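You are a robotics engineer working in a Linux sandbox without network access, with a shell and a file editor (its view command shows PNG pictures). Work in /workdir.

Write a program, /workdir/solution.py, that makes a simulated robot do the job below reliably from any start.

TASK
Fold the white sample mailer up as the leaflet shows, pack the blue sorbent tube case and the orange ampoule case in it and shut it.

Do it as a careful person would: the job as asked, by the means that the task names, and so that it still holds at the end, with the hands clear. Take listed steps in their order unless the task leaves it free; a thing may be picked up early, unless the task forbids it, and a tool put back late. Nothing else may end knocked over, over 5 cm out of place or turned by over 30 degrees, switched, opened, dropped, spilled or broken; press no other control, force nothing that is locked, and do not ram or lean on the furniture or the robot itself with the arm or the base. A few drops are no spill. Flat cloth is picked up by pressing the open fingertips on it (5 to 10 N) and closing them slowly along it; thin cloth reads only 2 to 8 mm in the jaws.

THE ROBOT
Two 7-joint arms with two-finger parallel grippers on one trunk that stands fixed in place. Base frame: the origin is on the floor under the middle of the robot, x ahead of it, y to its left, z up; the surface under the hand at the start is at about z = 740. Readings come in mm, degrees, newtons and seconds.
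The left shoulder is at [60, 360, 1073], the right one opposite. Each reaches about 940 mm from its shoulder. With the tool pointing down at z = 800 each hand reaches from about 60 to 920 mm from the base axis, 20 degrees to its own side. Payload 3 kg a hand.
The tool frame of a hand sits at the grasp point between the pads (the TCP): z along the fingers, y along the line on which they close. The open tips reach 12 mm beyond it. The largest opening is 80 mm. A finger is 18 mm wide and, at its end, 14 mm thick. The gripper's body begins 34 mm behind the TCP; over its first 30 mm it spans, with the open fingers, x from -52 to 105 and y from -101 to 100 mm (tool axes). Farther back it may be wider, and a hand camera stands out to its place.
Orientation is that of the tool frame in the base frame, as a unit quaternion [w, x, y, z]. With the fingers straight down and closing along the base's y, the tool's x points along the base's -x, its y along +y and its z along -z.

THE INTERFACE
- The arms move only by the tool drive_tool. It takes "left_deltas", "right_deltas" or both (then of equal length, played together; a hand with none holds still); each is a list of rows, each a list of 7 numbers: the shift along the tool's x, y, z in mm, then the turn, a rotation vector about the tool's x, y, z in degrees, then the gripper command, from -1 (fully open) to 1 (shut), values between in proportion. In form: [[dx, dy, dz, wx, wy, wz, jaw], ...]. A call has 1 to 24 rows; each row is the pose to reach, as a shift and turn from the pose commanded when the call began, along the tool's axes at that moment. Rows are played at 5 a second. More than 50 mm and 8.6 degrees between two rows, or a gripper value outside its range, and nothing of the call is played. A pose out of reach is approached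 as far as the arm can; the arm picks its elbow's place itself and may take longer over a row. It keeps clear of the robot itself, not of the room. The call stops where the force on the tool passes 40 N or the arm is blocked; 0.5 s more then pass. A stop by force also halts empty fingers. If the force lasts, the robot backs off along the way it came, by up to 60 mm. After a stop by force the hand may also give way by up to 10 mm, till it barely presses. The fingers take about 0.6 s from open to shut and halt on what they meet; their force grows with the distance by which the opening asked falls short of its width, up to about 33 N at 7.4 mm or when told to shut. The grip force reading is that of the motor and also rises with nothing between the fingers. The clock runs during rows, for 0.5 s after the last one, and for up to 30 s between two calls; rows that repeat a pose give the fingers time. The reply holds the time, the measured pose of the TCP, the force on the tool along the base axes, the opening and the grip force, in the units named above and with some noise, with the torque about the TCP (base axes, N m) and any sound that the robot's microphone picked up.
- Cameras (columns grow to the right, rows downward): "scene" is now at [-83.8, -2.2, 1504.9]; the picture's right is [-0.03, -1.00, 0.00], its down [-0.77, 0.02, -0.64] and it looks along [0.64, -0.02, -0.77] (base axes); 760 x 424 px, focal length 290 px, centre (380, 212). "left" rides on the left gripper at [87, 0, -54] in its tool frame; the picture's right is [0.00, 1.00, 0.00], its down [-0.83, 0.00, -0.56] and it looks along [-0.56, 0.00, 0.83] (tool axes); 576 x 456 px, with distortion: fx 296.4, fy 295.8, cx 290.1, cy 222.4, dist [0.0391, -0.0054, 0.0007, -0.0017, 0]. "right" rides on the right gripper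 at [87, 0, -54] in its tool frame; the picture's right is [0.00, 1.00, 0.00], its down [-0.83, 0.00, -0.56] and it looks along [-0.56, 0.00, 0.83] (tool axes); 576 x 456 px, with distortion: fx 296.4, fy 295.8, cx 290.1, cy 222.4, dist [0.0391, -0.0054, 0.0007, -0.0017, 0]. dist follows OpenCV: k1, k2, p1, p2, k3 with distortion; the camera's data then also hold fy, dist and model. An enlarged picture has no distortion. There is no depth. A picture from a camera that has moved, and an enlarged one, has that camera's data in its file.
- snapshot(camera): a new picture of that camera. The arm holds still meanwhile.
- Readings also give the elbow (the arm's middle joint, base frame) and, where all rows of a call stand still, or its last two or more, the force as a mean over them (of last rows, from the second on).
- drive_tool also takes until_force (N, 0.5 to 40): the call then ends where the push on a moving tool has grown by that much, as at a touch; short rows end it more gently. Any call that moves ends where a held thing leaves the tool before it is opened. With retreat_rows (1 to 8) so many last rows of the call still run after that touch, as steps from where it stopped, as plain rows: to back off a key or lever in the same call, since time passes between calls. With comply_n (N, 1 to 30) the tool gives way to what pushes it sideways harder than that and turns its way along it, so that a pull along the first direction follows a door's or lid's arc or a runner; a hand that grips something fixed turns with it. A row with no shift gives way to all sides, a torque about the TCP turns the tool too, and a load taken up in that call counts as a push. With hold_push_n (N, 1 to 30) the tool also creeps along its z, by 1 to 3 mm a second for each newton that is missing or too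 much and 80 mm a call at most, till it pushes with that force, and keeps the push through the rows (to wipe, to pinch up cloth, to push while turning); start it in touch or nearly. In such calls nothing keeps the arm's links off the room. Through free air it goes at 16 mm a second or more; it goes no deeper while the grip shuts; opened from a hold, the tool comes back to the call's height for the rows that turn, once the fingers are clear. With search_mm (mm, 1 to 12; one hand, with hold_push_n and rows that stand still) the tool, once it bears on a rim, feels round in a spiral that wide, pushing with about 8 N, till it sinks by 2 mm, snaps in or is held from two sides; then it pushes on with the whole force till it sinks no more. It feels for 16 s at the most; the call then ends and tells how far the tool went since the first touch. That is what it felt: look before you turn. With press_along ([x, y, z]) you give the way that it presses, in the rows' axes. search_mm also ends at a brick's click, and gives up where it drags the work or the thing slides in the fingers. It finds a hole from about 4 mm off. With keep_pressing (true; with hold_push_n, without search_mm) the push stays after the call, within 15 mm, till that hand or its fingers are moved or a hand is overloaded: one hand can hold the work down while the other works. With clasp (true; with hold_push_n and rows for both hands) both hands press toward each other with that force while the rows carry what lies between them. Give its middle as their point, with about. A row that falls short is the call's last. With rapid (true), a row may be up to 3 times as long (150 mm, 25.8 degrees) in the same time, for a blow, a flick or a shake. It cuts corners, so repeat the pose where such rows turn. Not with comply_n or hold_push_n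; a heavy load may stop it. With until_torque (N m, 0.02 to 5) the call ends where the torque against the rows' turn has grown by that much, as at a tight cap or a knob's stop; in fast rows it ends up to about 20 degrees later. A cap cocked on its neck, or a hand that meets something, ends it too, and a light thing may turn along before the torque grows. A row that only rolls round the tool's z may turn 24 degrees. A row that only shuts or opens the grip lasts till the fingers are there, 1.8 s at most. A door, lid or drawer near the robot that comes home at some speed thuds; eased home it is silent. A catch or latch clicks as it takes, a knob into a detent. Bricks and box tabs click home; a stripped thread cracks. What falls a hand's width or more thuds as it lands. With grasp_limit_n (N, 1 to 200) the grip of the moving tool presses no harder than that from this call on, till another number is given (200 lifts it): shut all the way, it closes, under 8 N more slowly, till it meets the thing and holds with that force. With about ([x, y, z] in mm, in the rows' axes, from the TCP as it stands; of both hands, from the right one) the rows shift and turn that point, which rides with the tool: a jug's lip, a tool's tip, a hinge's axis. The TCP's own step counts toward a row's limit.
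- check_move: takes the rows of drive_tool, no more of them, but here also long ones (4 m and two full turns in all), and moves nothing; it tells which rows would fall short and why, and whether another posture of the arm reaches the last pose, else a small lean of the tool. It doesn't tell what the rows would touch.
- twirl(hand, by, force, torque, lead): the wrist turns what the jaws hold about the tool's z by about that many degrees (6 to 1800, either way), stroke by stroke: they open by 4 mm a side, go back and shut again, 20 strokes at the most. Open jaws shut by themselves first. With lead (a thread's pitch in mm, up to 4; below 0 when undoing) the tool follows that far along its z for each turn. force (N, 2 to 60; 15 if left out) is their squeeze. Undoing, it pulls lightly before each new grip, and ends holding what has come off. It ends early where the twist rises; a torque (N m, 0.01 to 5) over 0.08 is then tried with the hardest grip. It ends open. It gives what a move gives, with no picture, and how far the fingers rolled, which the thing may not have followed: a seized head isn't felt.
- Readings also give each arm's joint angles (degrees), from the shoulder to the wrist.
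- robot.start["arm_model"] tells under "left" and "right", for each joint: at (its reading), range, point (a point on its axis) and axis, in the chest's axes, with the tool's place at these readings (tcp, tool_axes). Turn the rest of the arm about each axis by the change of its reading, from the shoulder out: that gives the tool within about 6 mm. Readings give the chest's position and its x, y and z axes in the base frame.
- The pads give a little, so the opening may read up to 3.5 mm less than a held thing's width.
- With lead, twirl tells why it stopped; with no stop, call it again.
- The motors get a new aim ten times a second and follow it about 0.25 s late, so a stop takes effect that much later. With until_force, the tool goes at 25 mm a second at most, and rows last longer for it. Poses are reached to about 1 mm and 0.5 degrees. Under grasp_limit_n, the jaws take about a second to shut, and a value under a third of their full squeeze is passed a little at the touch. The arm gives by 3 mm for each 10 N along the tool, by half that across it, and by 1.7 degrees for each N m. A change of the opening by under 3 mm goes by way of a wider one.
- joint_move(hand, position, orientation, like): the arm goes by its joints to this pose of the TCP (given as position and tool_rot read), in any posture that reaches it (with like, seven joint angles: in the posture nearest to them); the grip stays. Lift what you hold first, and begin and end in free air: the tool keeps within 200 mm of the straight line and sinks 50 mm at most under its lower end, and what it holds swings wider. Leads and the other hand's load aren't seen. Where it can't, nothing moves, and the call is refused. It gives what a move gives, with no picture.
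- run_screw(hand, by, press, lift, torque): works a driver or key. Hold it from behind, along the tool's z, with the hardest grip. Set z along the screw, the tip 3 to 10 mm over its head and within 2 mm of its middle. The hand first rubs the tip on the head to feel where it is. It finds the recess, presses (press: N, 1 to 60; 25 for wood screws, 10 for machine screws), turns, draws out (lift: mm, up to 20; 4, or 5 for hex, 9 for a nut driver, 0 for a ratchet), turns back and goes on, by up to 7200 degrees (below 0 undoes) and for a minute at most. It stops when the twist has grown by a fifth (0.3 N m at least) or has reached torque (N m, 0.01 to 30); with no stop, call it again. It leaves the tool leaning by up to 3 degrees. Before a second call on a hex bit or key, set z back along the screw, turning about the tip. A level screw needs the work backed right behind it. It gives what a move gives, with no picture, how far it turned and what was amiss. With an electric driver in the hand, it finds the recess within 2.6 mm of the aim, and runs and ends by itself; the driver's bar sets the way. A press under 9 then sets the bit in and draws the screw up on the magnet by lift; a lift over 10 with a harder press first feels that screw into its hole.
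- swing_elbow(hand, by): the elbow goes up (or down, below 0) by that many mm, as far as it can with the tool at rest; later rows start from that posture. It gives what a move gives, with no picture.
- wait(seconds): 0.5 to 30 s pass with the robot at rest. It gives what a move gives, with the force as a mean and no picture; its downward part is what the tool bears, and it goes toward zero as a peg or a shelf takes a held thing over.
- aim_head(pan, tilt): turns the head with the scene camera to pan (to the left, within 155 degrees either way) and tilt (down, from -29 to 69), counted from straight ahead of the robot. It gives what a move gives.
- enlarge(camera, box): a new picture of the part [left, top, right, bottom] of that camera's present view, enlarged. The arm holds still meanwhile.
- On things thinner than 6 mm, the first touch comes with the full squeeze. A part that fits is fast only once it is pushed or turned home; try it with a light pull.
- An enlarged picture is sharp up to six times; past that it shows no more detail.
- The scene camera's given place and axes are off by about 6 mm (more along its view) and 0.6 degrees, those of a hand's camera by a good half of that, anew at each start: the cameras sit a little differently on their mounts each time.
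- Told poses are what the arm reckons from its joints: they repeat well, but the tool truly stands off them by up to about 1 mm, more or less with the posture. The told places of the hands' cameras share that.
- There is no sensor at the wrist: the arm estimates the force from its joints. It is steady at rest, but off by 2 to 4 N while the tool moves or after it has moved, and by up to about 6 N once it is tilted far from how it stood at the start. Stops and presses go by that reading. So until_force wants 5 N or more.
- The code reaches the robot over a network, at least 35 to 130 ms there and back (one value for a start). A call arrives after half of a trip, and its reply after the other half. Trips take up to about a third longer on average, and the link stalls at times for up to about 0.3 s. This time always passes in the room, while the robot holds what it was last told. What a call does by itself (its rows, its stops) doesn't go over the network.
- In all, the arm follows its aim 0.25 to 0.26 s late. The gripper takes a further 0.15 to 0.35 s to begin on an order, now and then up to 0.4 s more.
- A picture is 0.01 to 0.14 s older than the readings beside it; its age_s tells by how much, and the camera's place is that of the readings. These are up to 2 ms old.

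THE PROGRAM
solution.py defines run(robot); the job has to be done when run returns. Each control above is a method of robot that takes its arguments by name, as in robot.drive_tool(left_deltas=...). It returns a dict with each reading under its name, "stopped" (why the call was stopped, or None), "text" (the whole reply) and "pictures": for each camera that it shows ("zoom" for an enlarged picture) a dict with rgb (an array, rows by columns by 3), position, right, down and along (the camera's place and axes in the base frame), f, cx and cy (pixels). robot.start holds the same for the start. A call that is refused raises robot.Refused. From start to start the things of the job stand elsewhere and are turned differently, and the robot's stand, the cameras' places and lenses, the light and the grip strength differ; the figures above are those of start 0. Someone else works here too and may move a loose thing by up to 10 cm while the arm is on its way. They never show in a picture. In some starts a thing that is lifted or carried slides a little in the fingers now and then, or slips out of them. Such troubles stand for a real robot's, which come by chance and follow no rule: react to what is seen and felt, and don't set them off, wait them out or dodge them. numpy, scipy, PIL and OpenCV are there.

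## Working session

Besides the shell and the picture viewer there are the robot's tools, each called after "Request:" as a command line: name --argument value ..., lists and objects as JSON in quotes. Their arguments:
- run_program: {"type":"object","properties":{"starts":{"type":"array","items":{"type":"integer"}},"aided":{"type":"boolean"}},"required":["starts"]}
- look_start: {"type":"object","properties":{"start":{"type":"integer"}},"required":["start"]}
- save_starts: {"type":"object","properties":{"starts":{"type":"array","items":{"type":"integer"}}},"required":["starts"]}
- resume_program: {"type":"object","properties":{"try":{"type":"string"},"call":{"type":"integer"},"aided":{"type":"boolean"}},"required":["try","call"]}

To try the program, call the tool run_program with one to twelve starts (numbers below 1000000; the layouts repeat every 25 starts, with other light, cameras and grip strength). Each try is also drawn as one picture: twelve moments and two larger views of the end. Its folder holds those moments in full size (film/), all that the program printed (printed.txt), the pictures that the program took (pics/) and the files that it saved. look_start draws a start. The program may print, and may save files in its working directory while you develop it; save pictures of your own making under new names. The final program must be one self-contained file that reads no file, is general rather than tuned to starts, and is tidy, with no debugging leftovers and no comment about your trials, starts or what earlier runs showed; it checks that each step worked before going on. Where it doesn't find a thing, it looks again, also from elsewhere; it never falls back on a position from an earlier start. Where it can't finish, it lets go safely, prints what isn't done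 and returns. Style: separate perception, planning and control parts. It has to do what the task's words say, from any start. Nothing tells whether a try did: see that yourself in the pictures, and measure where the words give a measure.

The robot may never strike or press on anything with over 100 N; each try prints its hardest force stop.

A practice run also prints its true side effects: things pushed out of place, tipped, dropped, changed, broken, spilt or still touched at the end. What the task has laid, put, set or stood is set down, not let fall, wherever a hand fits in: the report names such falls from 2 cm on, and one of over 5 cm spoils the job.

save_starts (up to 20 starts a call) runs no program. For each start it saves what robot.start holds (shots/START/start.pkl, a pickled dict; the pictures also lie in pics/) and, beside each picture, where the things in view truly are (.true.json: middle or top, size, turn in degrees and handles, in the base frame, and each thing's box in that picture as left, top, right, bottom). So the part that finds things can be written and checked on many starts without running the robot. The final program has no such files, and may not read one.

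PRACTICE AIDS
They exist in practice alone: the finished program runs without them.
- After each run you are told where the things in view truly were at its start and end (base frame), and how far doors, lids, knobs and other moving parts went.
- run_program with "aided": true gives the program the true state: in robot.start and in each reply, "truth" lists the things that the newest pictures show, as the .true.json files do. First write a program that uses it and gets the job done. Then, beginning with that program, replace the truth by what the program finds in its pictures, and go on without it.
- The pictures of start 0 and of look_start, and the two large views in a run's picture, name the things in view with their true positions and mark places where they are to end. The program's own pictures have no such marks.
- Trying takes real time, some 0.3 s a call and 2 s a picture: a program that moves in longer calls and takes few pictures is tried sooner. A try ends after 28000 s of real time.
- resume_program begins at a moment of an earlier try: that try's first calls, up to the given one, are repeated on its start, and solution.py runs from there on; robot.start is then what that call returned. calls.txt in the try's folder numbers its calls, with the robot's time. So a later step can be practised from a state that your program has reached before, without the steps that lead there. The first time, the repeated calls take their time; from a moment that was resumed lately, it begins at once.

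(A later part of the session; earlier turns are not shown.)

```bash
cd /workdir; cat src/c_hands.py src/d_moves.py
```

```text
# ---------------------------------------------------------------- control: the arms

REST = {'left': Pose((430, 330, 1040), DOWN, 80), 'right': Pose((430, -480, 1040), DOWN, 80)}
ELBOW_UP = [0, -25, 0, 150, 0, 55, 0]


def between(start, end, step, swing):
    """Rows on the straight way from one pose to another."""
    spin = Rotation.from_matrix(start.R.T @ end.R).as_rotvec()
    count = int(max(1, np.ceil(np.linalg.norm(end.p - start.p) / step),
                    np.ceil(np.degrees(np.linalg.norm(spin)) / swing)))
    return [Pose(start.p + (end.p - start.p) * k / count,
                 start.R @ Rotation.from_rotvec(spin * k / count).as_matrix(), end.gap)
            for k in range(1, count + 1)]


def wrist_angles(hand, pose):
    """Heading, lean and roll, with the heading counted within the range of the wrist."""
    heading, lean, roll = Rotation.from_matrix(pose.R @ DOWN).as_euler('ZYX', degrees=True)
    reach = pose.p - HAND_LENGTH * pose.R[:, 2] - SHOULDER[hand]
    middle = 180.0 + np.degrees(np.arctan2(reach[1], reach[0])) + 45.0 * SIDE[hand]
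    return vec(wrap(heading + 180.0, middle), -lean, -roll)


def route(hand, start, goal, height):
    """Up to `height`, across and down to `goal`, turning the way that the wrist allows."""
    high, over = start.raised_to(height), goal.raised_to(height)
    first, last = wrist_angles(hand, high), wrist_angles(hand, over)
    knots = [(high.p, first), (over.p, last)]
    if np.linalg.norm(over.p - high.p) > 200:
        knots[1:1] = [(high.p + (over.p - high.p) * part, (first + (last - first) * spin) * X)
                      for part, spin in ((0.2, 0.1), (0.8, 0.9))]
    across = []
    for (p0, a0), (p1, a1) in zip(knots, knots[1:]):
        count = int(max(1, np.ceil(np.linalg.norm(p1 - p0) / 45.0), np.ceil(np.linalg.norm(a1 - a0) / 7.5)))
        across += [Pose(p0 + (p1 - p0) * k / count, attitude(*(a0 + (a1 - a0) * k / count)), goal.gap)
                   for k in range(1, count + 1)]
    return [high, *across, goal]


class Hands:
    """Drives the arms through lists of poses and keeps track of what was commanded."""

    def __init__(self, robot):
        self.robot, self.reply, self.clicks = robot, robot.start, 0
        self.at = {hand: self.measured(hand) for hand in HANDS}

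    def measured(self, hand):
        w, x, y, z = self.reply[hand + '_tool_rot']
        return Pose(self.reply[hand + '_position'], Rotation.from_quat([x, y, z, w]).as_matrix(),
                    min(80.0, self.reply[hand + '_finger_gap']))

    def lag(self, hand):
        """How far something holds the hand back from where it was sent."""
        return self.at[hand].p - self.measured(hand).p

    def _note(self, reply):
        self.reply = reply
        self.clicks += sum(line.count('click') for line in reply['text'].splitlines() if 'heard' in line)

    def _play(self, paths, **options):
        """One call of drive_tool; returns why it ended early, if it did."""
        deltas = {}
        for hand, rows in paths.items():
            start = self.at[hand]
            deltas[hand + '_deltas'] = [
                [float(value) for value in (*(start.R.T @ (row.p - start.p)),
                                            *Rotation.from_matrix(start.R.T @ row.R).as_rotvec(degrees=True),
                                            np.clip(1.0 - row.gap / 40.0, -1.0, 1.0))] for row in rows]
        self._note(self.robot.drive_tool(**deltas, **options))
        why = self.reply['stopped']
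        for hand, rows in paths.items():
            self.at[hand] = rows[-1]
            if why or f'{hand} hand out of reach' in self.reply['text']:
                self.at[hand] = self.measured(hand).opened(rows[-1].gap)
                why = why or 'out of reach'
        return why

    def _rows(self, hand, poses, step=45.0, swing=8.0):
        return [row for start, end in zip([self.at[hand], *poses], poses) for row in between(start, end, step, swing)]

    def move(self, hand, *poses, step=45.0, swing=8.0, carrying=False, **options):
        """Card that leaves the fingers is no reason to stop, unless it was being carried."""
        rows = self._rows(hand, poses, step, swing)
        while rows:
            part, rows = rows[:24], rows[24:]
            why = self._play({hand: part}, **options)
            slipped = re.search(r'row (\d+).*held thing left', why or '')
            if slipped and not carrying:
                rows = self._rows(hand, part[int(slipped.group(1)):] + rows, step, swing)
            elif why:
                raise Trouble(f'the {hand} arm was stopped: {why}')

    def lower(self, hand, pose):
        """A descent that should touch nothing."""
        self.move(hand, pose, step=15, until_force=14)

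    def lift(self, hand, height):
        self.move(hand, self.at[hand].shifted(Z * height), step=min(15, height / 3))

    def grip(self, hand, gap):
        self.move(hand, *[self.at[hand].opened(gap)] * 4)

    def expect(self, hand, least, most, what):
        if not least < self.measured(hand).gap < most:
            raise Trouble(f'{what} is not in the fingers')

    def expect_click(self, before):
        if self.clicks == before:
            raise Trouble('the tabs did not click home')

    def wait(self, seconds):
        self._note(self.robot.wait(seconds=seconds))

    def travel(self, hand, goal, height):
        self.move(hand, *route(hand, self.at[hand], goal, height))

    def rest(self):
        for hand in sorted(HANDS, key=lambda hand: -self.at[hand].p[2]):
            if np.linalg.norm(self.at[hand].p - REST[hand].p) > 5:
                self.travel(hand, REST[hand], 1010)
            if abs(self.reply[hand + '_joint angles'][2]) > 12:
                self._note(self.robot.joint_move(hand=hand, position=REST[hand].p.tolist(), orientation=[0, 0, 1, 0],
                                                 like=ELBOW_UP))


# ---------------------------------------------------------------- control: holding and shifting the mailer

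FRONT, BACK = 88.0, 87.0


class SlotGrip:
    """Two fingertips in the floor's slots, to slide the flat blank."""

    def __init__(self, hand, side, way):
        self.hand, self.side, self.way = hand, side, way

    def pose(self, box, height=-2.0):
        return box.pose((self.side * 86.75 + self.way * 0.9, 0, height), attitude(90 - 90 * self.way, -25), 43.5,
                        (-TIP, 0, 12))

    def take(self, hands, box, look):
        hands.travel(self.hand, self.pose(box, 60), 900)
        box = look(box)
        hands.lower(self.hand, self.pose(box, 12))
        hands.move(self.hand, self.pose(box), step=4)
        return box

    def shift(self, hands, frames):
        hands.move(self.hand, *[self.pose(frame) for frame in frames])

    def release(self, hands):
        hands.lift(self.hand, 12)


class WallGrip:
    """Fingers shut on a standing wall."""

    def take(self, hands, box, look):
        hands.travel(self.hand, self.pose(box, 60).opened(38), 990)
        box = look(box)
        hands.lower(self.hand, self.pose(box).opened(38))
        hands.grip(self.hand, 0)
        hands.expect(self.hand, *self.thickness, 'the wall')
        return box

    def hold(self, hands, box, look):
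        box = self.take(hands, box, look)
        hands.move(self.hand, self.pose(box, -2))
        return box

    def shift(self, hands, frames):
        hands.move(self.hand, *[self.pose(frame, 1) for frame in frames], self.pose(frames[-1]), carrying=True)

    def release(self, hands):
        hands.move(self.hand, hands.at[self.hand].shifted(Z * 1.5))
        hands.grip(self.hand, 30)
        hands.lift(self.hand, 60)


class FrontGrip(WallGrip):
    thickness = (1.0, 6.0)

    def __init__(self, hand, u=60.0, lean=20.0):
        self.hand, self.u, self.lean = hand, u, lean

    def pose(self, box, height=0.0):
        point = (SIDE[self.hand] * self.u, -54 - 33 * cosd(FRONT), CARD / 2 + 33 * sind(FRONT) + height)
        return box.pose(point, turn(X, 90 - FRONT) @ sided(self.hand, 0, self.lean), 0)


class FlankGrip(WallGrip):
    hand, thickness = 'left', (6.0, 12.0)

    def pose(self, box, height=0.0):
        return box.pose((-89.8, -32, 42 + height), attitude(270, 25), 0)


def shift_mailer(hands, box, look, grip, goal):
    box = grip.take(hands, box, look)
    count = int(max(abs(wrap(goal.yaw - box.yaw)) / 5, np.linalg.norm(goal.o - box.o) / 12)) + 1
    grip.shift(hands, [box.toward(goal, k / count) for k in range(count + 1)])
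    grip.release(hands)


# ---------------------------------------------------------------- control: front and back wall

def press_pose(box, u, v, height, heading, lean, gap=80.0):
    """Open fingers on a flat panel."""
    return box.pose((u, v, height), attitude(heading, lean), gap, (TIP, 0, 12))


def press_floor(hands, hand, box, look, way, lean):
    """Holds the blank down, leaning toward the back (way = 1) or the front (-1)."""
    def at(height):
        return press_pose(box, 0, way * 10, height, way * 90, lean)
    hands.travel(hand, at(60), 900)
    box = look(box)
    hands.lower(hand, at(12))
    hands.move(hand, at(-7), step=4)
    return look(box)


def edge_pose(box, length, u, angle, inset, thick, depth, lean, roll=0.0, twist=0.0):
    """A fingertip at the free edge of a flap that hinges at v = -54 and is raised by `angle`."""
    reach, under = length - inset, CARD / 2 - thick
    point = (u, -54 - reach * cosd(angle) - under * sind(angle), CARD / 2 + reach * sind(angle) - under * cosd(angle))
    pose = box.pose(point, attitude(-90, lean, roll) @ turn(Z, twist), 40, (-TIP, -u, 12 - depth))
    return Pose(pose.p, pose.R @ turn(Z, 180), 40) if length > 100 else pose


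def walk_under(hands, hand, box, length):
    """One finger feels for the edge and rubs it up; the other steps under it and leans in."""
    push = 3.0 if length < 100 else 2.2

    def at(u, rise, depth, lean, roll, twist):
        return edge_pose(box, length, u, rise * 58.5 / length, push, min(rise / 7, 2), depth, lean, roll, twist)
    start = edge_pose(box, length, 34, 0, -8, 0, 0, 0, 0, -3)
    hands.travel(hand, start.shifted(Z * 12), 900)
    hands.move(hand, start, step=4)
    for _ in range(5):
        hands.move(hand, at(34, 0, 0, 0, 0, -3), step=2)
        missing = 2.6 - hands.lag(hand) @ box.R[:, 1]
        if not abs(missing) > 0.4:
            break
        box = box.moved(v=missing)
    else:
        raise Trouble('the edge of the flap was not felt')
    hands.move(hand, *[at(34, rise, 0, 0, 0.85 * rise, -3) for rise in (1, 3, 5, 7)])
    hands.move(hand, at(34, 7, 0, 0, 6, -1.5), at(34, 7, 0, 0, 6, 0))
    hands.move(hand, at(-34, 7, 7.1, 0, 6, 1.5), at(-34, 7, 7.1, 0, 6, 3))
    hands.move(hand, *[at(-34, rise, 7.1, lean, roll, twist)
                       for rise, lean, roll, twist in ((8, 3, 3, 3), (10, 8, 0, 3), (13, 14, 0, 1.5), (16, 20, 0, 0))])
    return box


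def raise_front(hands, box, look):
    def under(*angles):
        return [edge_pose(box, 58.5, -34, angle, 2, 2, 7.1, 20) for angle in angles]

    def behind(*angles):
        return [edge_pose(box, 58.5, 0, angle, 8, 0, 0, 20) for angle in angles]
    box = press_floor(hands, 'right', box, look, 1, 20)
    box = walk_under(hands, 'left', box, 58.5)
    hands.move('left', *under(*range(20, 61, 5)), *behind(*range(70, 106, 5), 90, 75),
               edge_pose(box, 58.5, 0, 45, -8, 0, 8, 20))
    hands.lift('right', 15)
    hands.move('right', press_pose(box, 0, 95, 12, 90, 15))
    hands.move('right', press_pose(box, 0, 95, -4, 90, 15), step=4)
    hands.move('left', *under(50, 60), *behind(*range(70, 146, 5)))
    hands.wait(8)
    hands.move('left', *behind(*range(135, 74, -10)), behind(70)[0].shifted(box.R @ vec(0, -15, 30)))
    hands.lift('right', 15)


def lid_push_pose(box, angle, reach=198.0):
    """The fingertips behind the back wall and lid, which are raised together by `angle`."""
    point = (0, 54 + reach * cosd(angle) + CARD / 2 * sind(angle), CARD / 2 * (1 - cosd(angle)) + reach * sind(angle))
    return box.pose(point, attitude(-90, -np.clip(105 - angle, 28, 58)), 40, (TIP, 0, 12))


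def raise_back(hands, box, look):
    def push(angles, reach=lambda angle: 198.0):
        return [lid_push_pose(box, angle, reach(angle)) for angle in angles]
    box = press_floor(hands, 'left', box, look, -1, 15)
    behind = walk_under(hands, 'right', box.moved(yaw=180), 215.5)
    box = behind.moved(yaw=-180)
    hands.move('right', *[edge_pose(behind, 215.5, -34, angle, 1, 1, 7.1, lean)
                          for angle, lean in zip(np.linspace(4.7, 10, 16), np.linspace(22.4, 58, 16))])
    hands.move('right', edge_pose(behind, 215.5, -34, 10, 1, 1, 22, 58), step=4)
    hands.move('right', *push(range(11, 36, 3), lambda angle: np.interp(angle, (10, 35), (195, 198))))
    hands.move('right', *push(range(39, 80, 4)), *push(range(71, 22, -8)))
    hands.lift('left', 15)
    hands.travel('left', press_pose(box, 178, 0, 12, 0, 20, 60), 880)
    hands.move('left', press_pose(box, 178, 0, -6, 0, 20, 60), step=4)
    hands.move('right', *push(range(29, 112, 4)))
    hands.move('right', *push(range(114, 131, 4)),
               *[lid_push_pose(box, 130 + (198 - reach) / 20, reach) for reach in range(190, 69, -10)])
    hands.move('right', *push(range(138, 153, 2), lambda angle: 70.0))
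    hands.wait(20)
    hands.move('right', *push(range(150, 104, -5), lambda angle: 70 + (152 - angle) * 2.7), *push(range(100, 74, -5)))
    hands.lift('left', 15)


# ---------------------------------------------------------------- control: ears and side walls

def touch_pose(box, point, normal, R, gap=0.0, finger=0):
    """The foremost corner of the shut tips, or of one finger, at `point` of a panel with this normal."""
    half, into = vec(TIP, 7.0 if finger else 14.0, 0), -normal @ R
    spot = half * np.tanh(3 * into)
    spot += into * (np.abs(into) @ half - into @ spot) + vec(0, finger * (gap / 2 + 7), 12)
    return box.pose(point + normal * CARD / 2, R, gap, spot)


def stand_off(hands, hand, box):
    """Up out of the box and out to the side, where the hand can turn clear of the lid."""
    here = hands.at[hand]
    u, v, height = box.local(here.p)
    hands.move(hand, *[Pose(box.world(point), here.R, here.gap)
                       for point in ((u, min(v, -20), max(height, 100)), (SIDE[hand] * 200, -20, 140))])


def held(work, hand):
    """The step in which `hand` does some work while the other holds the front wall."""
    def step(hands, box, look):
        grip = FrontGrip(other(hand))
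        box = look(grip.hold(hands, box, look))
        work(hands, hand, box)
        stand_off(hands, hand, box)
        grip.release(hands)
    return step


def ear_pose(box, hand, wall, stand, angle, R, height, gap=0.0, reach=35.0):
    """The tips on the outside of an ear of the front (wall = -1) or back (1) wall."""
    side, tilt = SIDE[hand], turn(X, wall * (stand - 90))
    point = vec(side * 90, wall * 54, CARD / 2) + tilt @ vec(side * reach * cosd(angle), -wall * reach * sind(angle), height)
    return touch_pose(box, point, tilt @ vec(side * sind(angle), wall * cosd(angle), 0), R, gap, side if gap else 0)


def fold_front_ear(hands, hand, box):
    def arc(angles):
        return [ear_pose(box, hand, -1, FRONT, angle, sided(hand, 270, 0, -15), 30) for angle in angles]
    hands.travel(hand, arc([-25])[0], 900)
    hands.move(hand, *arc(range(-10, 151, 10)))
    hands.wait(8)
    hands.move(hand, *arc(range(135, 74, -15)), arc([75])[0].shifted(Z * 50))


def fold_back_ear(hands, hand, box):
    """A first stroke from the side brings the ear out from under the wing, a second from above creases it."""
    def beside(angles):
        return [ear_pose(box, hand, 1, 88, a, sided(hand, 180, -54, np.interp(a, (-20, 40), (-10, 0))), 33,
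                         np.interp(a, (-10, 50), (80, 32)), np.interp(a, (-45, -10), (42, 35))) for a in angles]

    def above(angles):
        return [ear_pose(box, hand, 1, 85, a, sided(hand, np.interp(a, (80, 120), (268, 260)),
                                                    np.interp(a, (30, 100), (32, 18)),
                                                    np.interp(a, (80, 150), (-8, -1))), 36) for a in angles]
    out, forward = box.R @ vec(SIDE[hand], 0, 0), box.R @ vec(0, -50, 50)
    first = beside([-45])[0]
    hands.travel(hand, first.shifted(45 * out + 10 * Z), 880)
    hands.move(hand, first, step=15)
    hands.move(hand, *beside(range(-30, 91, 10)), *beside(range(75, 29, -15)))
    hands.move(hand, hands.at[hand].shifted(60 * out + 10 * Z))
    stand_off(hands, hand, box)
    first = above([28])[0]
    hands.travel(hand, first.shifted(60 * out + forward), 880)
    hands.move(hand, first.shifted(forward), first.shifted(Z * 35), first, step=15)
    hands.move(hand, *above(range(40, 151, 10)))
    hands.wait(8)
    hands.move(hand, *above(range(135, 74, -15)), above([75])[0].shifted(box.R @ vec(0, -25, 45)))


def feel_ear(hands, hand, box, wall):
    """Makes sure, by a pinch, that an ear stands folded in."""
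    pose = box.pose((SIDE[hand] * 90, wall * 22, 36), sided(hand, 270, 25 if wall > 0 else 0), 50)
    hands.move(hand, pose.backed(45))
    hands.lower(hand, pose)
    hands.grip(hand, 0)
    hands.expect(hand, 1.0, 5.0, 'the ear')
    hands.grip(hand, 30)
    hands.move(hand, hands.at[hand].backed(45))


def fold_ears(hands, hand, box):
    fold_front_ear(hands, hand, box)
    feel_ear(hands, hand, box, -1)
    stand_off(hands, hand, box)
    fold_back_ear(hands, hand, box)
    feel_ear(hands, hand, box, 1)


def true_back_wall(hands, hand, box):
    """Presses the back ear down, which pulls the back wall upright."""
    def on_ear(stand, above=0.0):
        point = vec(SIDE[hand] * 91, 54, CARD / 2) + turn(X, stand - 90) @ vec(0, -38, 47.5 + above)
        return box.pose(point, sided(hand, 270, 20), 0, (0, 0, 12))
    clear = on_ear(90, 12).shifted(box.R @ vec(0, -20, 40))
    hands.travel(hand, clear.shifted(box.R @ vec(SIDE[hand] * 80, -20, 0)), 880)
    hands.move(hand, clear, on_ear(82, 25), on_ear(82, 4), step=15)
    hands.move(hand, *[on_ear(stand) for stand in (84, 87, 90, 92, 92)])
    hands.move(hand, on_ear(90, 4), on_ear(90, 12), clear, step=10)
    stand_off(hands, hand, box)


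def raise_side(hands, hand, box):
    """The holding hand tips the box, so that the other can get under the side flap and stand it up."""
    def under(angle, R):
        point = vec(side * (93.2 + 105 * cosd(angle)), 0, CARD / 2 + 105 * sind(angle))
        return touch_pose(box, point, vec(side * sind(angle), 0, -cosd(angle)), R)
    side, holder, beside = SIDE[hand], other(hand), sided(hand, 180, -48)
    level = hands.at[holder]
    tipped = (level.shifted(Z * 2).swung(box.world((0, 54, 0)), box.R[:, 0], -4)
              .swung(box.world((-side * 219, 0, 0)), box.R[:, 1], -side * 8))
    hands.travel(hand, box.pose((side * 245, 0, 40), beside, 0), 900)
    hands.move(holder, tipped, step=10, swing=3)
    hands.move(hand, box.pose((side * 225, 0, 29), beside, 0), box.pose((side * 202, 0, 27), beside, 0), step=15)
    hands.move(holder, level, step=10, swing=3)
    hands.move(hand, *[under(angle, beside) for angle in range(20, 63, 6)],
               *[under(62, beside @ turn(Z, -side * spin)) for spin in range(6, 91, 7)])
    hands.move(hand, *[under(angle, sided(hand, 270, 0, np.interp(angle, (62, 90), (-48, -35))))
                       for angle in range(66, 91, 6)])


def roll_side_in(hands, hand, box):
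    """Rolls the inner wall over the ears, squeezes it home and presses its tabs into the slots."""
    def over(angle, gap, reach):
        normal = vec(side * cosd(angle), 0, sind(angle))
        point = vec(side * (89.8 - reach * sind(angle)), 0, 58 + reach * cosd(angle)) + 3.45 * normal
        return touch_pose(box, point, normal, sided(hand, 270, 0, np.interp(angle, (0, 90), (-35, -15))), gap, side)

    def astride(gap, height, outer=None, roll=0.0):
        """Centred on the finished wall, or with the outer pad at u = `outer`."""
        return box.pose((side * (90.0 if outer is None else outer - gap / 2), 0, height), sided(hand, 270, 0, roll), gap)
    side = SIDE[hand]
    hands.move(hand, *[over(angle, 0, 45 - angle / 18) for angle in range(10, 51, 10)])
    hands.move(hand, *[over(50, gap, 42) for gap in (10, 20, 30, 40, 44, 44)])
    hands.move(hand, *[over(angle, 44, 40) for angle in range(60, 91, 10)])
    hands.move(hand, astride(44, 40, 98, -10), astride(44, 22, 96.5), step=5, swing=3)
    hands.move(hand, *[astride(gap, 19, 95.5) for gap in (36, 28, 20, 20)])
    clicks = hands.clicks
    for squeeze in (7, 0, 5, 8, 0, 3):
        hands.move(hand, *[astride(gap, 19) for gap in (14, 14, squeeze, squeeze, squeeze)])
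        hands.move(hand, *[astride(squeeze, height) for height in (16, 13, 10, 8, 8)])
        hands.move(hand, *[astride(14, height) for height in (8, 8, 8, 12, 16, 12, 8, 8)])
        if hands.clicks > clicks:
            break
    hands.move(hand, *[astride(30, height) for height in (16, 12, 8, 8, 14, 22)])
    hands.lift(hand, 60)
    hands.expect_click(clicks)


def fold_side(hands, hand, box):
    true_back_wall(hands, hand, box)
    raise_side(hands, hand, box)
    roll_side_in(hands, hand, box)


# ---------------------------------------------------------------- control: the lid

LID = 104.7


def fold_wing(hands, hand, box):
    side, tilt = SIDE[hand], turn(X, BACK - 90)
    R, out = tilt @ sided(hand, 0, 70), box.R @ vec(side, 0, 0)

    def behind(angle):
        point = vec(side * 82.3, 54, CARD / 2) + tilt @ vec(side * 36 * cosd(angle), -36 * sind(angle), 112)
        return touch_pose(box, point, tilt @ vec(side * sind(angle), cosd(angle), 0), R, 60, side)

    def astride(gap):
        return box.pose(vec(side * 58, 54, CARD / 2) + tilt @ vec(0, -CARD / 2, 112), R, gap)
    hands.travel(hand, behind(-25).shifted(50 * out), 900)
    hands.move(hand, behind(-25), *[behind(angle) for angle in range(-10, 131, 10)], step=20)
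    hands.move(hand, astride(50), astride(30))
    hands.grip(hand, 4)
    hands.expect(hand, 4.8, 9.0, 'the wing')
    hands.wait(1)
    hands.grip(hand, 60)
    hands.move(hand, hands.at[hand].shifted(100 * out), step=15)


def lid_point(slope, reach, above=0.0):
    """A point on the lid, which stands at `slope` (0 lies open behind the box, 180 is shut)."""
    return vec(0, 54 + 59 * cosd(BACK) + reach * cosd(slope) + above * sind(slope),
               CARD / 2 + 59 * sind(BACK) + reach * sind(slope) - above * cosd(slope))


def fold_tuck(hands, hand, box):
    """Holds the tuck flap upright and swings the lid back under it, which creases the flap and opens the box."""
    def at(slope, bend, gap=0.0):
        point = lid_point(slope, LID) + vec(35, 43 * cosd(slope + bend), 43 * sind(slope + bend))
        return box.pose(point, turn(X, slope + bend - 90) @ sided(hand, 0, 5), gap)
    hands.travel(hand, at(BACK, 0, 70).shifted(Z * 40), 1020)
    hands.lower(hand, at(BACK, 0, 70))
    hands.grip(hand, 0)
    hands.expect(hand, 1.0, 5.0, 'the tuck flap')
    hands.move(hand, *[at(slope, BACK - slope) for slope in range(82, -23, -4)])
    hands.wait(15)
    hands.move(hand, *[at(slope, bend) for slope, bend in zip(np.linspace(-22, 20, 10), np.linspace(108, 68, 10))])
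    hands.grip(hand, 40)
    hands.lift(hand, 60)


def flank_held(work):
    """The step in which the right hand does some work while the left holds its side wall."""
    def step(hands, box, look):
        grip = FlankGrip()
        work(hands, 'right', look(grip.hold(hands, box, look)))
        grip.release(hands)
    return step


def shut_lid(hands, box, look):
    def hooked(slope, reach=85.0, u=62.0, lean=None, front=None):
        """The rear fingertip on the back of the lid; the other finger wide open, or at v = `front`."""
        point = lid_point(slope, reach, CARD / 2) + vec(u, 0, 0)
        lean = np.interp(slope, (40, 96, 100), (85, 10, 0)) if lean is None else lean
        gap = 80.0 if front is None else point[1] - front
        return box.pose(point, turn(X, min(slope - 90, 0)) @ attitude(0, lean), gap, (0, -gap / 2, 12))

    def on(slope, reach, front=None):
        return hooked(slope, reach, 15, 0, front)

    def on_flank(depth):
        pose = box.pose((-94.6, 0, 61.9), sided('left', 0, 40), 64, (1, 0, 12))
        return pose.shifted(box.R @ vec(sind(20), 0, -cosd(20)) * depth)
    hands.travel('left', on_flank(-40), 900)
    box = look(box)
    hands.move('left', on_flank(-20), on_flank(7), step=5)
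    box = look(box)
    hands.travel('right', hooked(90, u=140, lean=40), 930)
    hands.move('right', *[hooked(slope, u=125, lean=np.interp(slope, (40, 90), (85, 40))) for slope in range(84, 11, -6)])
    hands.move('right', hooked(12), step=15)
    hands.move('right', *[hooked(slope) for slope in range(16, 97, 4)])
    hands.move('right', *[hooked(slope, np.interp(slope, (96, 120, 140, 148), (85, 80, 70, 66)),
                                 np.interp(slope, (100, 132), (62, 15))) for slope in range(100, 149, 4)])
    hands.move('right', *[on(148, reach, front) for reach, front in zip(np.linspace(66, 55, 9), np.linspace(-80, -39, 9))],
               *[on(148, 55, -39)] * 2)
    hands.move('right', *[on(slope, 55, np.interp(slope, (148, 155, 164), (-39, -42, -46))) for slope in range(150, 165, 2)])
    hands.move('right', *[on(164, 55, front) for front in (-56, -66, -76, -76)], *[on(slope, 55) for slope in range(166, 177, 2)])
    hands.lift('right', 20)
    hands.move('right', on(165, 88), *[on(slope, 90) for slope in (169, 173, 176, 179, 182, 182)], step=10)
    hands.wait(15)
    hands.lift('right', 30)
    hands.move('left', on_flank(-40), step=8)


# ---------------------------------------------------------------- control: the cases

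def stow_pose(box, level):
    """The left hand in the box, holding a case that is to lie at the height `level`."""
    return box.pose((0, 4, max(23.0, level + 10)), sided('left', 0, 0, 7), 0)


def stow(hands, box, look, level=CARD, width=46.0):
    hands.travel('left', stow_pose(box, level).shifted(Z * 60), 830)
    box = look(box)
    hands.expect('left', width - 6, width + 4, 'the case')
    hands.lower('left', stow_pose(box, level))
    hands.grip('left', width + 8)
    hands.lift('left', 70)
```

```bash
cd /workdir; cat src/e_plan.py src/f_steps.py src/g_job.py src/x_dev.py
```

```text
# ---------------------------------------------------------------- planning

ORIGIN = Frame(0, 0, 0)
TRAY_HEIGHT = 23.0
SHIFT_COST = 1.5


class Rehearsal(Hands):
    """Notes the poses that a step goes through, and moves nothing."""

    def __init__(self):
        self.at, self.poses, self.clicks = dict(REST), {hand: [] for hand in HANDS}, 0

    def move(self, hand, *poses, **pace):
        self.poses[hand] += poses
        self.at[hand] = poses[-1]

    def travel(self, hand, goal, height):
        self.move(hand, goal.raised_to(height), goal)

    def lag(self, hand):
        return np.full(3, np.nan)

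    def expect(self, hand, least, most, what):
        pass

    def expect_click(self, before):
        pass

    def wait(self, seconds):
        pass


def excess(amount, scale):
    """A cost that is nothing within a limit, 1 at `scale` beyond it, and steep from there."""
    return (np.maximum(amount, 0.0) / scale) ** 3


def strain(hand, poses, places):
    """How near an arm comes to its full stretch or its wrist's stop, for each place of the poses' frame."""
    rows = np.array([np.r_[pose.p - HAND_LENGTH * pose.R[:, 2], pose.R.T.ravel()] for pose in poses])
    rows = rows[np.unique(np.rint(rows / ([25] * 3 + [0.3] * 9)), axis=0, return_index=True)[1]]
    wrist, x, y, z = rows.reshape(-1, 4, 3).transpose(1, 0, 2)
    shoulder = (complex(*SHOULDER[hand][:2]) - places[..., 0] - 1j * places[..., 1]) * np.exp(-1j * np.radians(places[..., 2]))
    wrist = wrist - np.stack([shoulder.real, shoulder.imag, np.full(shoulder.shape, SHOULDER[hand][2])], -1)[..., None, :]
    forearm = unit(unit(wrist * (1, 1, 0)) - 0.6 * Z)
    across = forearm - z * np.sum(forearm * z, -1, keepdims=True)
    span = np.linalg.norm(wrist - 88.0 * unit(across), axis=-1)
    twist = wrap(SIDE[hand] * np.degrees(np.arctan2(np.sum(across * y, -1), -np.sum(across * x, -1))) + 45.0)
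    twist *= np.linalg.norm(across, axis=-1) > 0.5
    return excess(span.max(-1) - 680.0, 14.0) + excess(np.abs(twist).max(-1) - 130.0, 15.0)


def thinned(points, spacing=12.0):
    return points[np.unique(np.rint(points[:, :2] / spacing), axis=0, return_index=True)[1]]


class Demand:
    """The room that the mailer and the hands at work on it need, in the mailer's frame."""

    def __init__(self, shape, poses=None):
        self.poses = {hand: rows for hand, rows in (poses or {}).items() if rows}
        card = np.vstack([shape.rim(name, 15.0)[0] for name in PANELS])
        hands = [pose.points() - ORIGIN.o for rows in self.poses.values() for pose in rows]
        points = np.vstack([card, *hands])
        self.flat, self.low = thinned(card[card[:, 2] < 2 * CARD], 30.0), thinned(points[points[:, 2] < TRAY_HEIGHT])
        self.high = points[cv2.convexHull(np.float32(points[:, :2]), returnPoints=False).ravel()]
        self.high = np.vstack([self.high, (self.high + np.roll(self.high, 1, 0)) / 2])
        self.borne = thinned(np.vstack([shape.corners['floor'], points[points[:, 2] < -3.0]]))

    def cost(self, bench, places):
        return (excess(25.0 - bench.room('tray', self.low, places), 14.0)
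                + excess(40.0 - bench.room('tall', self.high, places), 20.0)
                + excess(20.0 - bench.room('edge', self.borne, places), 14.0)
                + excess(-20.0 - bench.room('edge', self.flat, places), 70.0)
                + sum(strain(hand, poses, places) for hand, poses in self.poses.items()))


def lattice(x, y, yaw):
    return np.stack(np.meshgrid(x, y, yaw, indexing='ij'), -1).reshape(-1, 3).astype(float)


class Planner:
    """Chooses where on the table each step is done, and how the mailer gets there."""

    def __init__(self, steps, bench):
        self.steps, self.bench, self.demands, self.costs = steps, bench, [], None
        for step in steps:
            rehearsal = Rehearsal()
            step.act(rehearsal, ORIGIN, lambda box: box)
            self.demands.append(Demand(step.before, rehearsal.poses))
        self.places = lattice(np.arange(500, 781, 20), np.arange(-360, 21, 20), np.arange(-230, -49, 10))

    def cost(self, index, places):
        off = places - self.steps[index].station
        off[:, 2] = wrap(off[:, 2])
        cost = np.sum((off / (120.0, 160.0, 25.0)) ** 2, 1)
        near = cost < 8.0
        cost[near] += self.demands[index].cost(self.bench, places[near])
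        return np.where(near, cost, 1e3)

    def station(self, index, box):
        """The best place for a step, with the later ones in mind, and how much worse the present place is."""
        if self.costs is None:
            self.costs = [self.cost(k, self.places) for k in range(len(self.steps))]
        ahead = np.zeros(len(self.places) + 1)
        for k in range(len(self.steps) - 1, index - 1, -1):
            total = np.r_[self.costs[k], self.cost(k, box.place()[None])] + ahead
            ahead = np.minimum(total, total.min() + self.steps[k].shift_cost)
        best = total[:-1].argmin()
        return Frame(*self.places[best]), total[-1] - total[best]

    def first_leg(self, step, box, goal):
        """The grip and the end of a straight shift: to the goal, or to a place from which the way is better."""
        start, end, demand = box.place(), goal.place(), Demand(step.before)
        end[2] = wrap(end[2], start[2])
        sideways = np.arange(-120, 121, 30)
        stops = np.vstack([start + (end - start) * part + lattice(sideways, sideways, [-15, 0, 15]) for part in (0.1, 0.5, 0.9)])

        def legs(a, b):
            way = a[..., None, :] + (b - a)[..., None, :] * np.linspace(0, 1, 12)[:, None]
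            strains = np.array([strain(grip.hand, [grip.pose(ORIGIN), grip.pose(ORIGIN, 150)], way).max(-1)
                                for grip in step.grips])
            length = np.linalg.norm((b - a) * (1, 1, 3), axis=-1)
            return demand.cost(self.bench, way[..., 1:, :]).max(-1) + strains.min(0) + length / 300.0, strains.argmin(0)
        (direct, grip), (first, grips), (second, _) = legs(start, end), legs(start, stops), legs(stops, end)
        best = np.argmin(first + second)
        if direct <= first[best] + second[best] + 1.0:
            return step.grips[grip], Frame(*end)
        return step.grips[grips[best]], Frame(*stops[best])


# ---------------------------------------------------------------- the job

class Step:
    """A piece of the work: its moves, the creases it leaves bent, and the place that suits the arms best."""

    def __init__(self, name, act, result, station, grips, shift_cost=SHIFT_COST):
        self.name, self.act, self.result, self.grips, self.shift_cost = name, act, result, grips, shift_cost
        self.station, self.before, self.after = vec(*station), None, None


def list_steps():
    sideways, facing, nearer = (620, -160, -197), (600, -200, -90), (590, -130, -90)
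    slots = [SlotGrip(hand, side, way) for hand in HANDS[::-1] for side in (-1, 1) for way in (-1, 1)]
    front, flank = [FrontGrip(hand, -30.0, 0.0) for hand in HANDS], [FlankGrip()]
    steps = [Step('front wall', raise_front, {'front': FRONT}, sideways, slots),
             Step('back wall', raise_back, {'back': BACK}, sideways, front, 5.0)]
    for hand in HANDS:
        steps += [Step(f'{hand} ears', held(fold_ears, hand), {f'{hand} front ear': 88, f'{hand} back ear': 88}, facing, front)]
    for hand in HANDS[::-1]:
        walls = {f'{hand} {part}': 90 for part in ('outer', 'top', 'inner')}
        steps += [Step(f'{hand} side wall', held(fold_side, hand), walls, facing, front)]
    steps += [Step('left wing', held(fold_wing, 'left'), {'left wing': 99}, facing, flank),
              Step('right wing', flank_held(fold_wing), {'right wing': 99}, facing, flank),
              Step('tuck flap', flank_held(fold_tuck), {'lid': -69, 'tuck': 68}, facing, flank),
              Step('packing', stow, {}, nearer, flank),
              Step('lid', shut_lid, {'lid': 92, 'tuck': 90}, nearer, flank, 10.0)]
    shape = Shape()
    for step in steps:
        step.before, step.after = shape, shape.bent(step.result)
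        shape = step.after
    return steps


def grasp_pose(case, width):
    """The left hand on a case; far out it leans toward its shoulder by as much as the reach needs."""
    toward = unit((SHOULDER['left'] - case.o) * (1, 1, 0))
    heading = wrap(2 * case.yaw, 300.0) / 2
    upright = Pose(case.o + Z * 17.5, attitude(heading), width + 22)
    for lean in range(0, 31):
        across = upright.R[:, 1] * (toward @ upright.R[:, 1])
        axis = np.cross(Z, unit(across + 2 * (toward - across)))
        pose = upright.swung(case.o + Z * 7, axis, lean)
        if strain('left', [pose], np.zeros((1, 3)))[0] < 12:
            break
    return pose.shifted(Z * (case.o[2] + (5.5 if lean == 0 else 0.5) - pose.points()[:, 2].min()) * (lean > 0))


class Job:
    def __init__(self, robot, hands, eyes):
        self.hands, self.eyes = hands, eyes
        self.steps, self.bench = list_steps(), Bench()
        self.planner = Planner(self.steps, self.bench)
        self.shape, self.box, self.cases = Shape(), None, {}

    def look(self, box=None):
        self.box = self.eyes.mailer(self.shape, box or self.box)
        return self.box

    def survey(self):
        view = self.eyes.overview()
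        self.cases = {colour: self.eyes.case(colour, view) for colour in CASES}
        self.bench.update(view, self.shape, self.box, self.cases.values())
        self.planner.costs = None

    def place_mailer(self, index):
        step = self.steps[index]
        for _ in range(6):
            goal, worse = self.planner.station(index, self.box)
            if worse <= step.shift_cost:
                return
            grip, end = self.planner.first_leg(step, self.box, goal)
            self.note('shift', grip.hand, self.box.place(), end.place(), worse)
            shift_mailer(self.hands, self.box, self.look, grip, end)
            self.hands.rest()
            self.look(end)

    def withdraw(self):
        for hand in HANDS:
            self.hands.at[hand] = self.hands.measured(hand)
            if self.hands.at[hand].p[2] < 1000:
                self.hands.grip(hand, max(30.0, self.hands.at[hand].gap))
                self.hands.lift(hand, 40)

    def pack(self):
        level = CARD
        for colour, (length, width) in CASES.items():
            pose = grasp_pose(self.eyes.case(colour, self.eyes.overview()), width)
            self.hands.travel('left', pose.shifted(Z * 40), 900)
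            self.hands.lower('left', pose)
            self.hands.grip('left', 0)
            self.hands.expect('left', width - 6, width + 4, 'the case')
            self.hands.lift('left', 30)
            stow(self.hands, self.box, self.look, level, width)
            self.hands.rest()
            level += CASE_HEIGHT

    def do(self, index):
        step = self.steps[index]
        for _ in range(3):
            try:
                self.place_mailer(index)
                if step.act is stow:
                    self.pack()
                else:
                    step.act(self.hands, self.box, self.look)
                self.hands.rest()
                self.box = self.eyes.check(step, self.box)
                self.shape = step.after
                return
            except Trouble as trouble:
                print(f'{step.name}: {trouble}'[:150])
                self.withdraw()
                self.hands.rest()
                self.look()
        raise Trouble(f'the {step.name} is not done')

    def run(self):
        self.box = self.eyes.calibrate(self.eyes.find_blank())
        self.survey()
        for index in range(len(self.steps)):
            self.do(index)
import pickle,time
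np.set_printoptions(precision=1, suppress=True, linewidth=200)
SH={'front wall':'front','back wall':'back','lid':'lid','tuck flap':'tuck'}
for _h in HANDS: SH.update({f'{_h} {a}':f'{_h} {b}' for a,b in(('front ear','front ear'),('back ear','back ear'),('outer wall','outer'),('wall top','top'),('inner wall','inner'),('lid wing','wing'))})
short=lambda n:n[0].upper() if ' ' not in n else ''.join(w[0] for w in n.split())
def truth_frame(T,box):
    m=T.get('white sample mailer'); yaws=[m['yaw']] if m else []; P=[(0,0,*m['centre'][:2])] if m else []; y0=yaws[0] if m else box.yaw
    for k,a,p in(('front wall',180,(0,-54)),('back wall',0,(0,54)),('right outer wall',90,(93.2,0)),('left outer wall',-90,(-93.2,0)),('right wall top',90,(152.3,0)),('left wall top',-90,(-152.3,0)),('right inner wall',90,(159.2,0)),('left inner wall',-90,(-159.2,0)),('lid',0,(0,113)),('tuck flap',0,(0,217.7))):
        if k in T:
            yaws.append(wrap(np.degrees(np.arctan2(T[k]['axis'][1],T[k]['axis'][0]))+a,y0))
            if T[k]['pivot'][2]<744: P.append((*p,*T[k]['pivot'][:2]))
    if not P: return None
    P=np.array(P); f=lambda x:np.r_[(Frame(*x).world(np.c_[P[:,:2],P[:,0]*0])[:,:2]-P[:,2:]).ravel(),3*(x[2]-np.mean(yaws))]
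    return Frame(*least_squares(f,[*P[0,2:],y0]).x)
class Spy:
    def __init__(s,robot): s.r=robot; s.start=robot.start; s.n=0; s.log=[]; s.Refused=robot.Refused; s.t=0; s.T={}; s.known={}; s.tag=''; s.fmax=0; s.shots=[]; s.lines=[]
    def say(s,t,loud=False):
        s.lines.append(f'[{s.n}] {t}')
        if loud: print(s.lines[-1])
    def __getattr__(s,name):
        def call(**kw):
            r=getattr(s.r,name)(**kw); s.n+=1; s.t=r.get('t',s.t)
            if name in('drive_tool','wait','joint_move'):
                s.log.append({k:v for k,v in r.items() if k not in('truth','pictures')}|{'n':s.n,'tag':s.tag})
                s.fmax=max(s.fmax,*[np.linalg.norm(r[h+'_force']) for h in HANDS])
                for l in r['text'].split('\n'):
                    if l and not l.startswith(('t:','left_','right_','chest','head','left joints allow','right joints allow','stops so')): s.say('> '+l[:110],False)
            if name in('enlarge','snapshot'):
                s.T={t['name'].replace('white sample mailer ',''):t for t in (r.get('truth') or [])}
                s.known.update({v:s.T[k]['now'] for k,v in SH.items() if k in s.T})
                s.shots.append(dict(n=s.n,tag=s.tag,camera=kw['camera'],truth=s.T,known=dict(s.known),reply=s.log[-1] if s.log else None,pic={k:v for k,v in list(r['pictures'].values())[0].items() if k!='rgb'}))
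            return r
        return call
class DevEyes(Eyes):
    def mailer(s,shape,box):
        s.view=s.close_up(shape,box); R=s.robot; T=truth_frame(R.T,box) or box
        R.shots[-1].update(angles=shape.angles,guess=box.place(),true=T.place(),offset=s.offsets['scene'].copy())
        e=np.r_[box.local(T.o)[:2],wrap(T.yaw-box.yaw)]
        if np.abs(e).max()>2.5: R.say(f'drift {e} {R.tag}',np.abs(e).max()>15)
        return T
    def calibrate(s,box):
        box=super().calibrate(box); T=truth_frame(s.robot.T,box); s.robot.say(f'cal {T.local(box.o)[:2]} {wrap(T.yaw-box.yaw):.1f}'); return T
    def case(s,colour,view):
        t=[v for k,v in s.robot.T.items() if k.startswith(colour)][0]
        return Frame(*t['centre'][:2],t['yaw'],t['foot_top_z'][0])
    def check(s,step,box):
        R=s.robot; R.tag=step.name+' check'; box=s.mailer(step.after,box); K=R.known; seen=[SH.get(t) for t in R.T]
        ok=all(abs(K.get(k,0)-v)<16 for k,v in step.result.items() if k in seen)
        R.say(f't={R.t:.0f} {step.name} {"ok" if ok else "FAIL"} F{R.fmax:.0f} '+' '.join(f'{short(k)}={v:.0f}' for k,v in K.items() if k in seen and(abs(v-step.before.angles.get(k,0))>2 or k in step.result)),not ok); R.fmax=0
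        R.tag=step.name
        if not ok: raise Trouble('not seen done')
        return box
class DevJob(Job):
    def note(s,*a): s.eyes.robot.say(' '.join(str(np.round(x)) if not isinstance(x,str) else x for x in a))
    def do(s,index):
        s.eyes.robot.tag=s.steps[index].name; super().do(index)
def run(robot):
    R=Spy(robot); H=Hands(R); t=time.time()
    try:
        R.say('go'); H.rest(); E=DevEyes(R,H); J=DevJob(R,H,E); J.run()
    except Trouble as e: print('TROUBLE',e)
    finally: pickle.dump(dict(log=R.log,shots=R.shots),open('log.pkl','wb')); open('notes.txt','w').write('\n'.join(R.lines)+'\n')
    print('real',round(time.time()-t))
```

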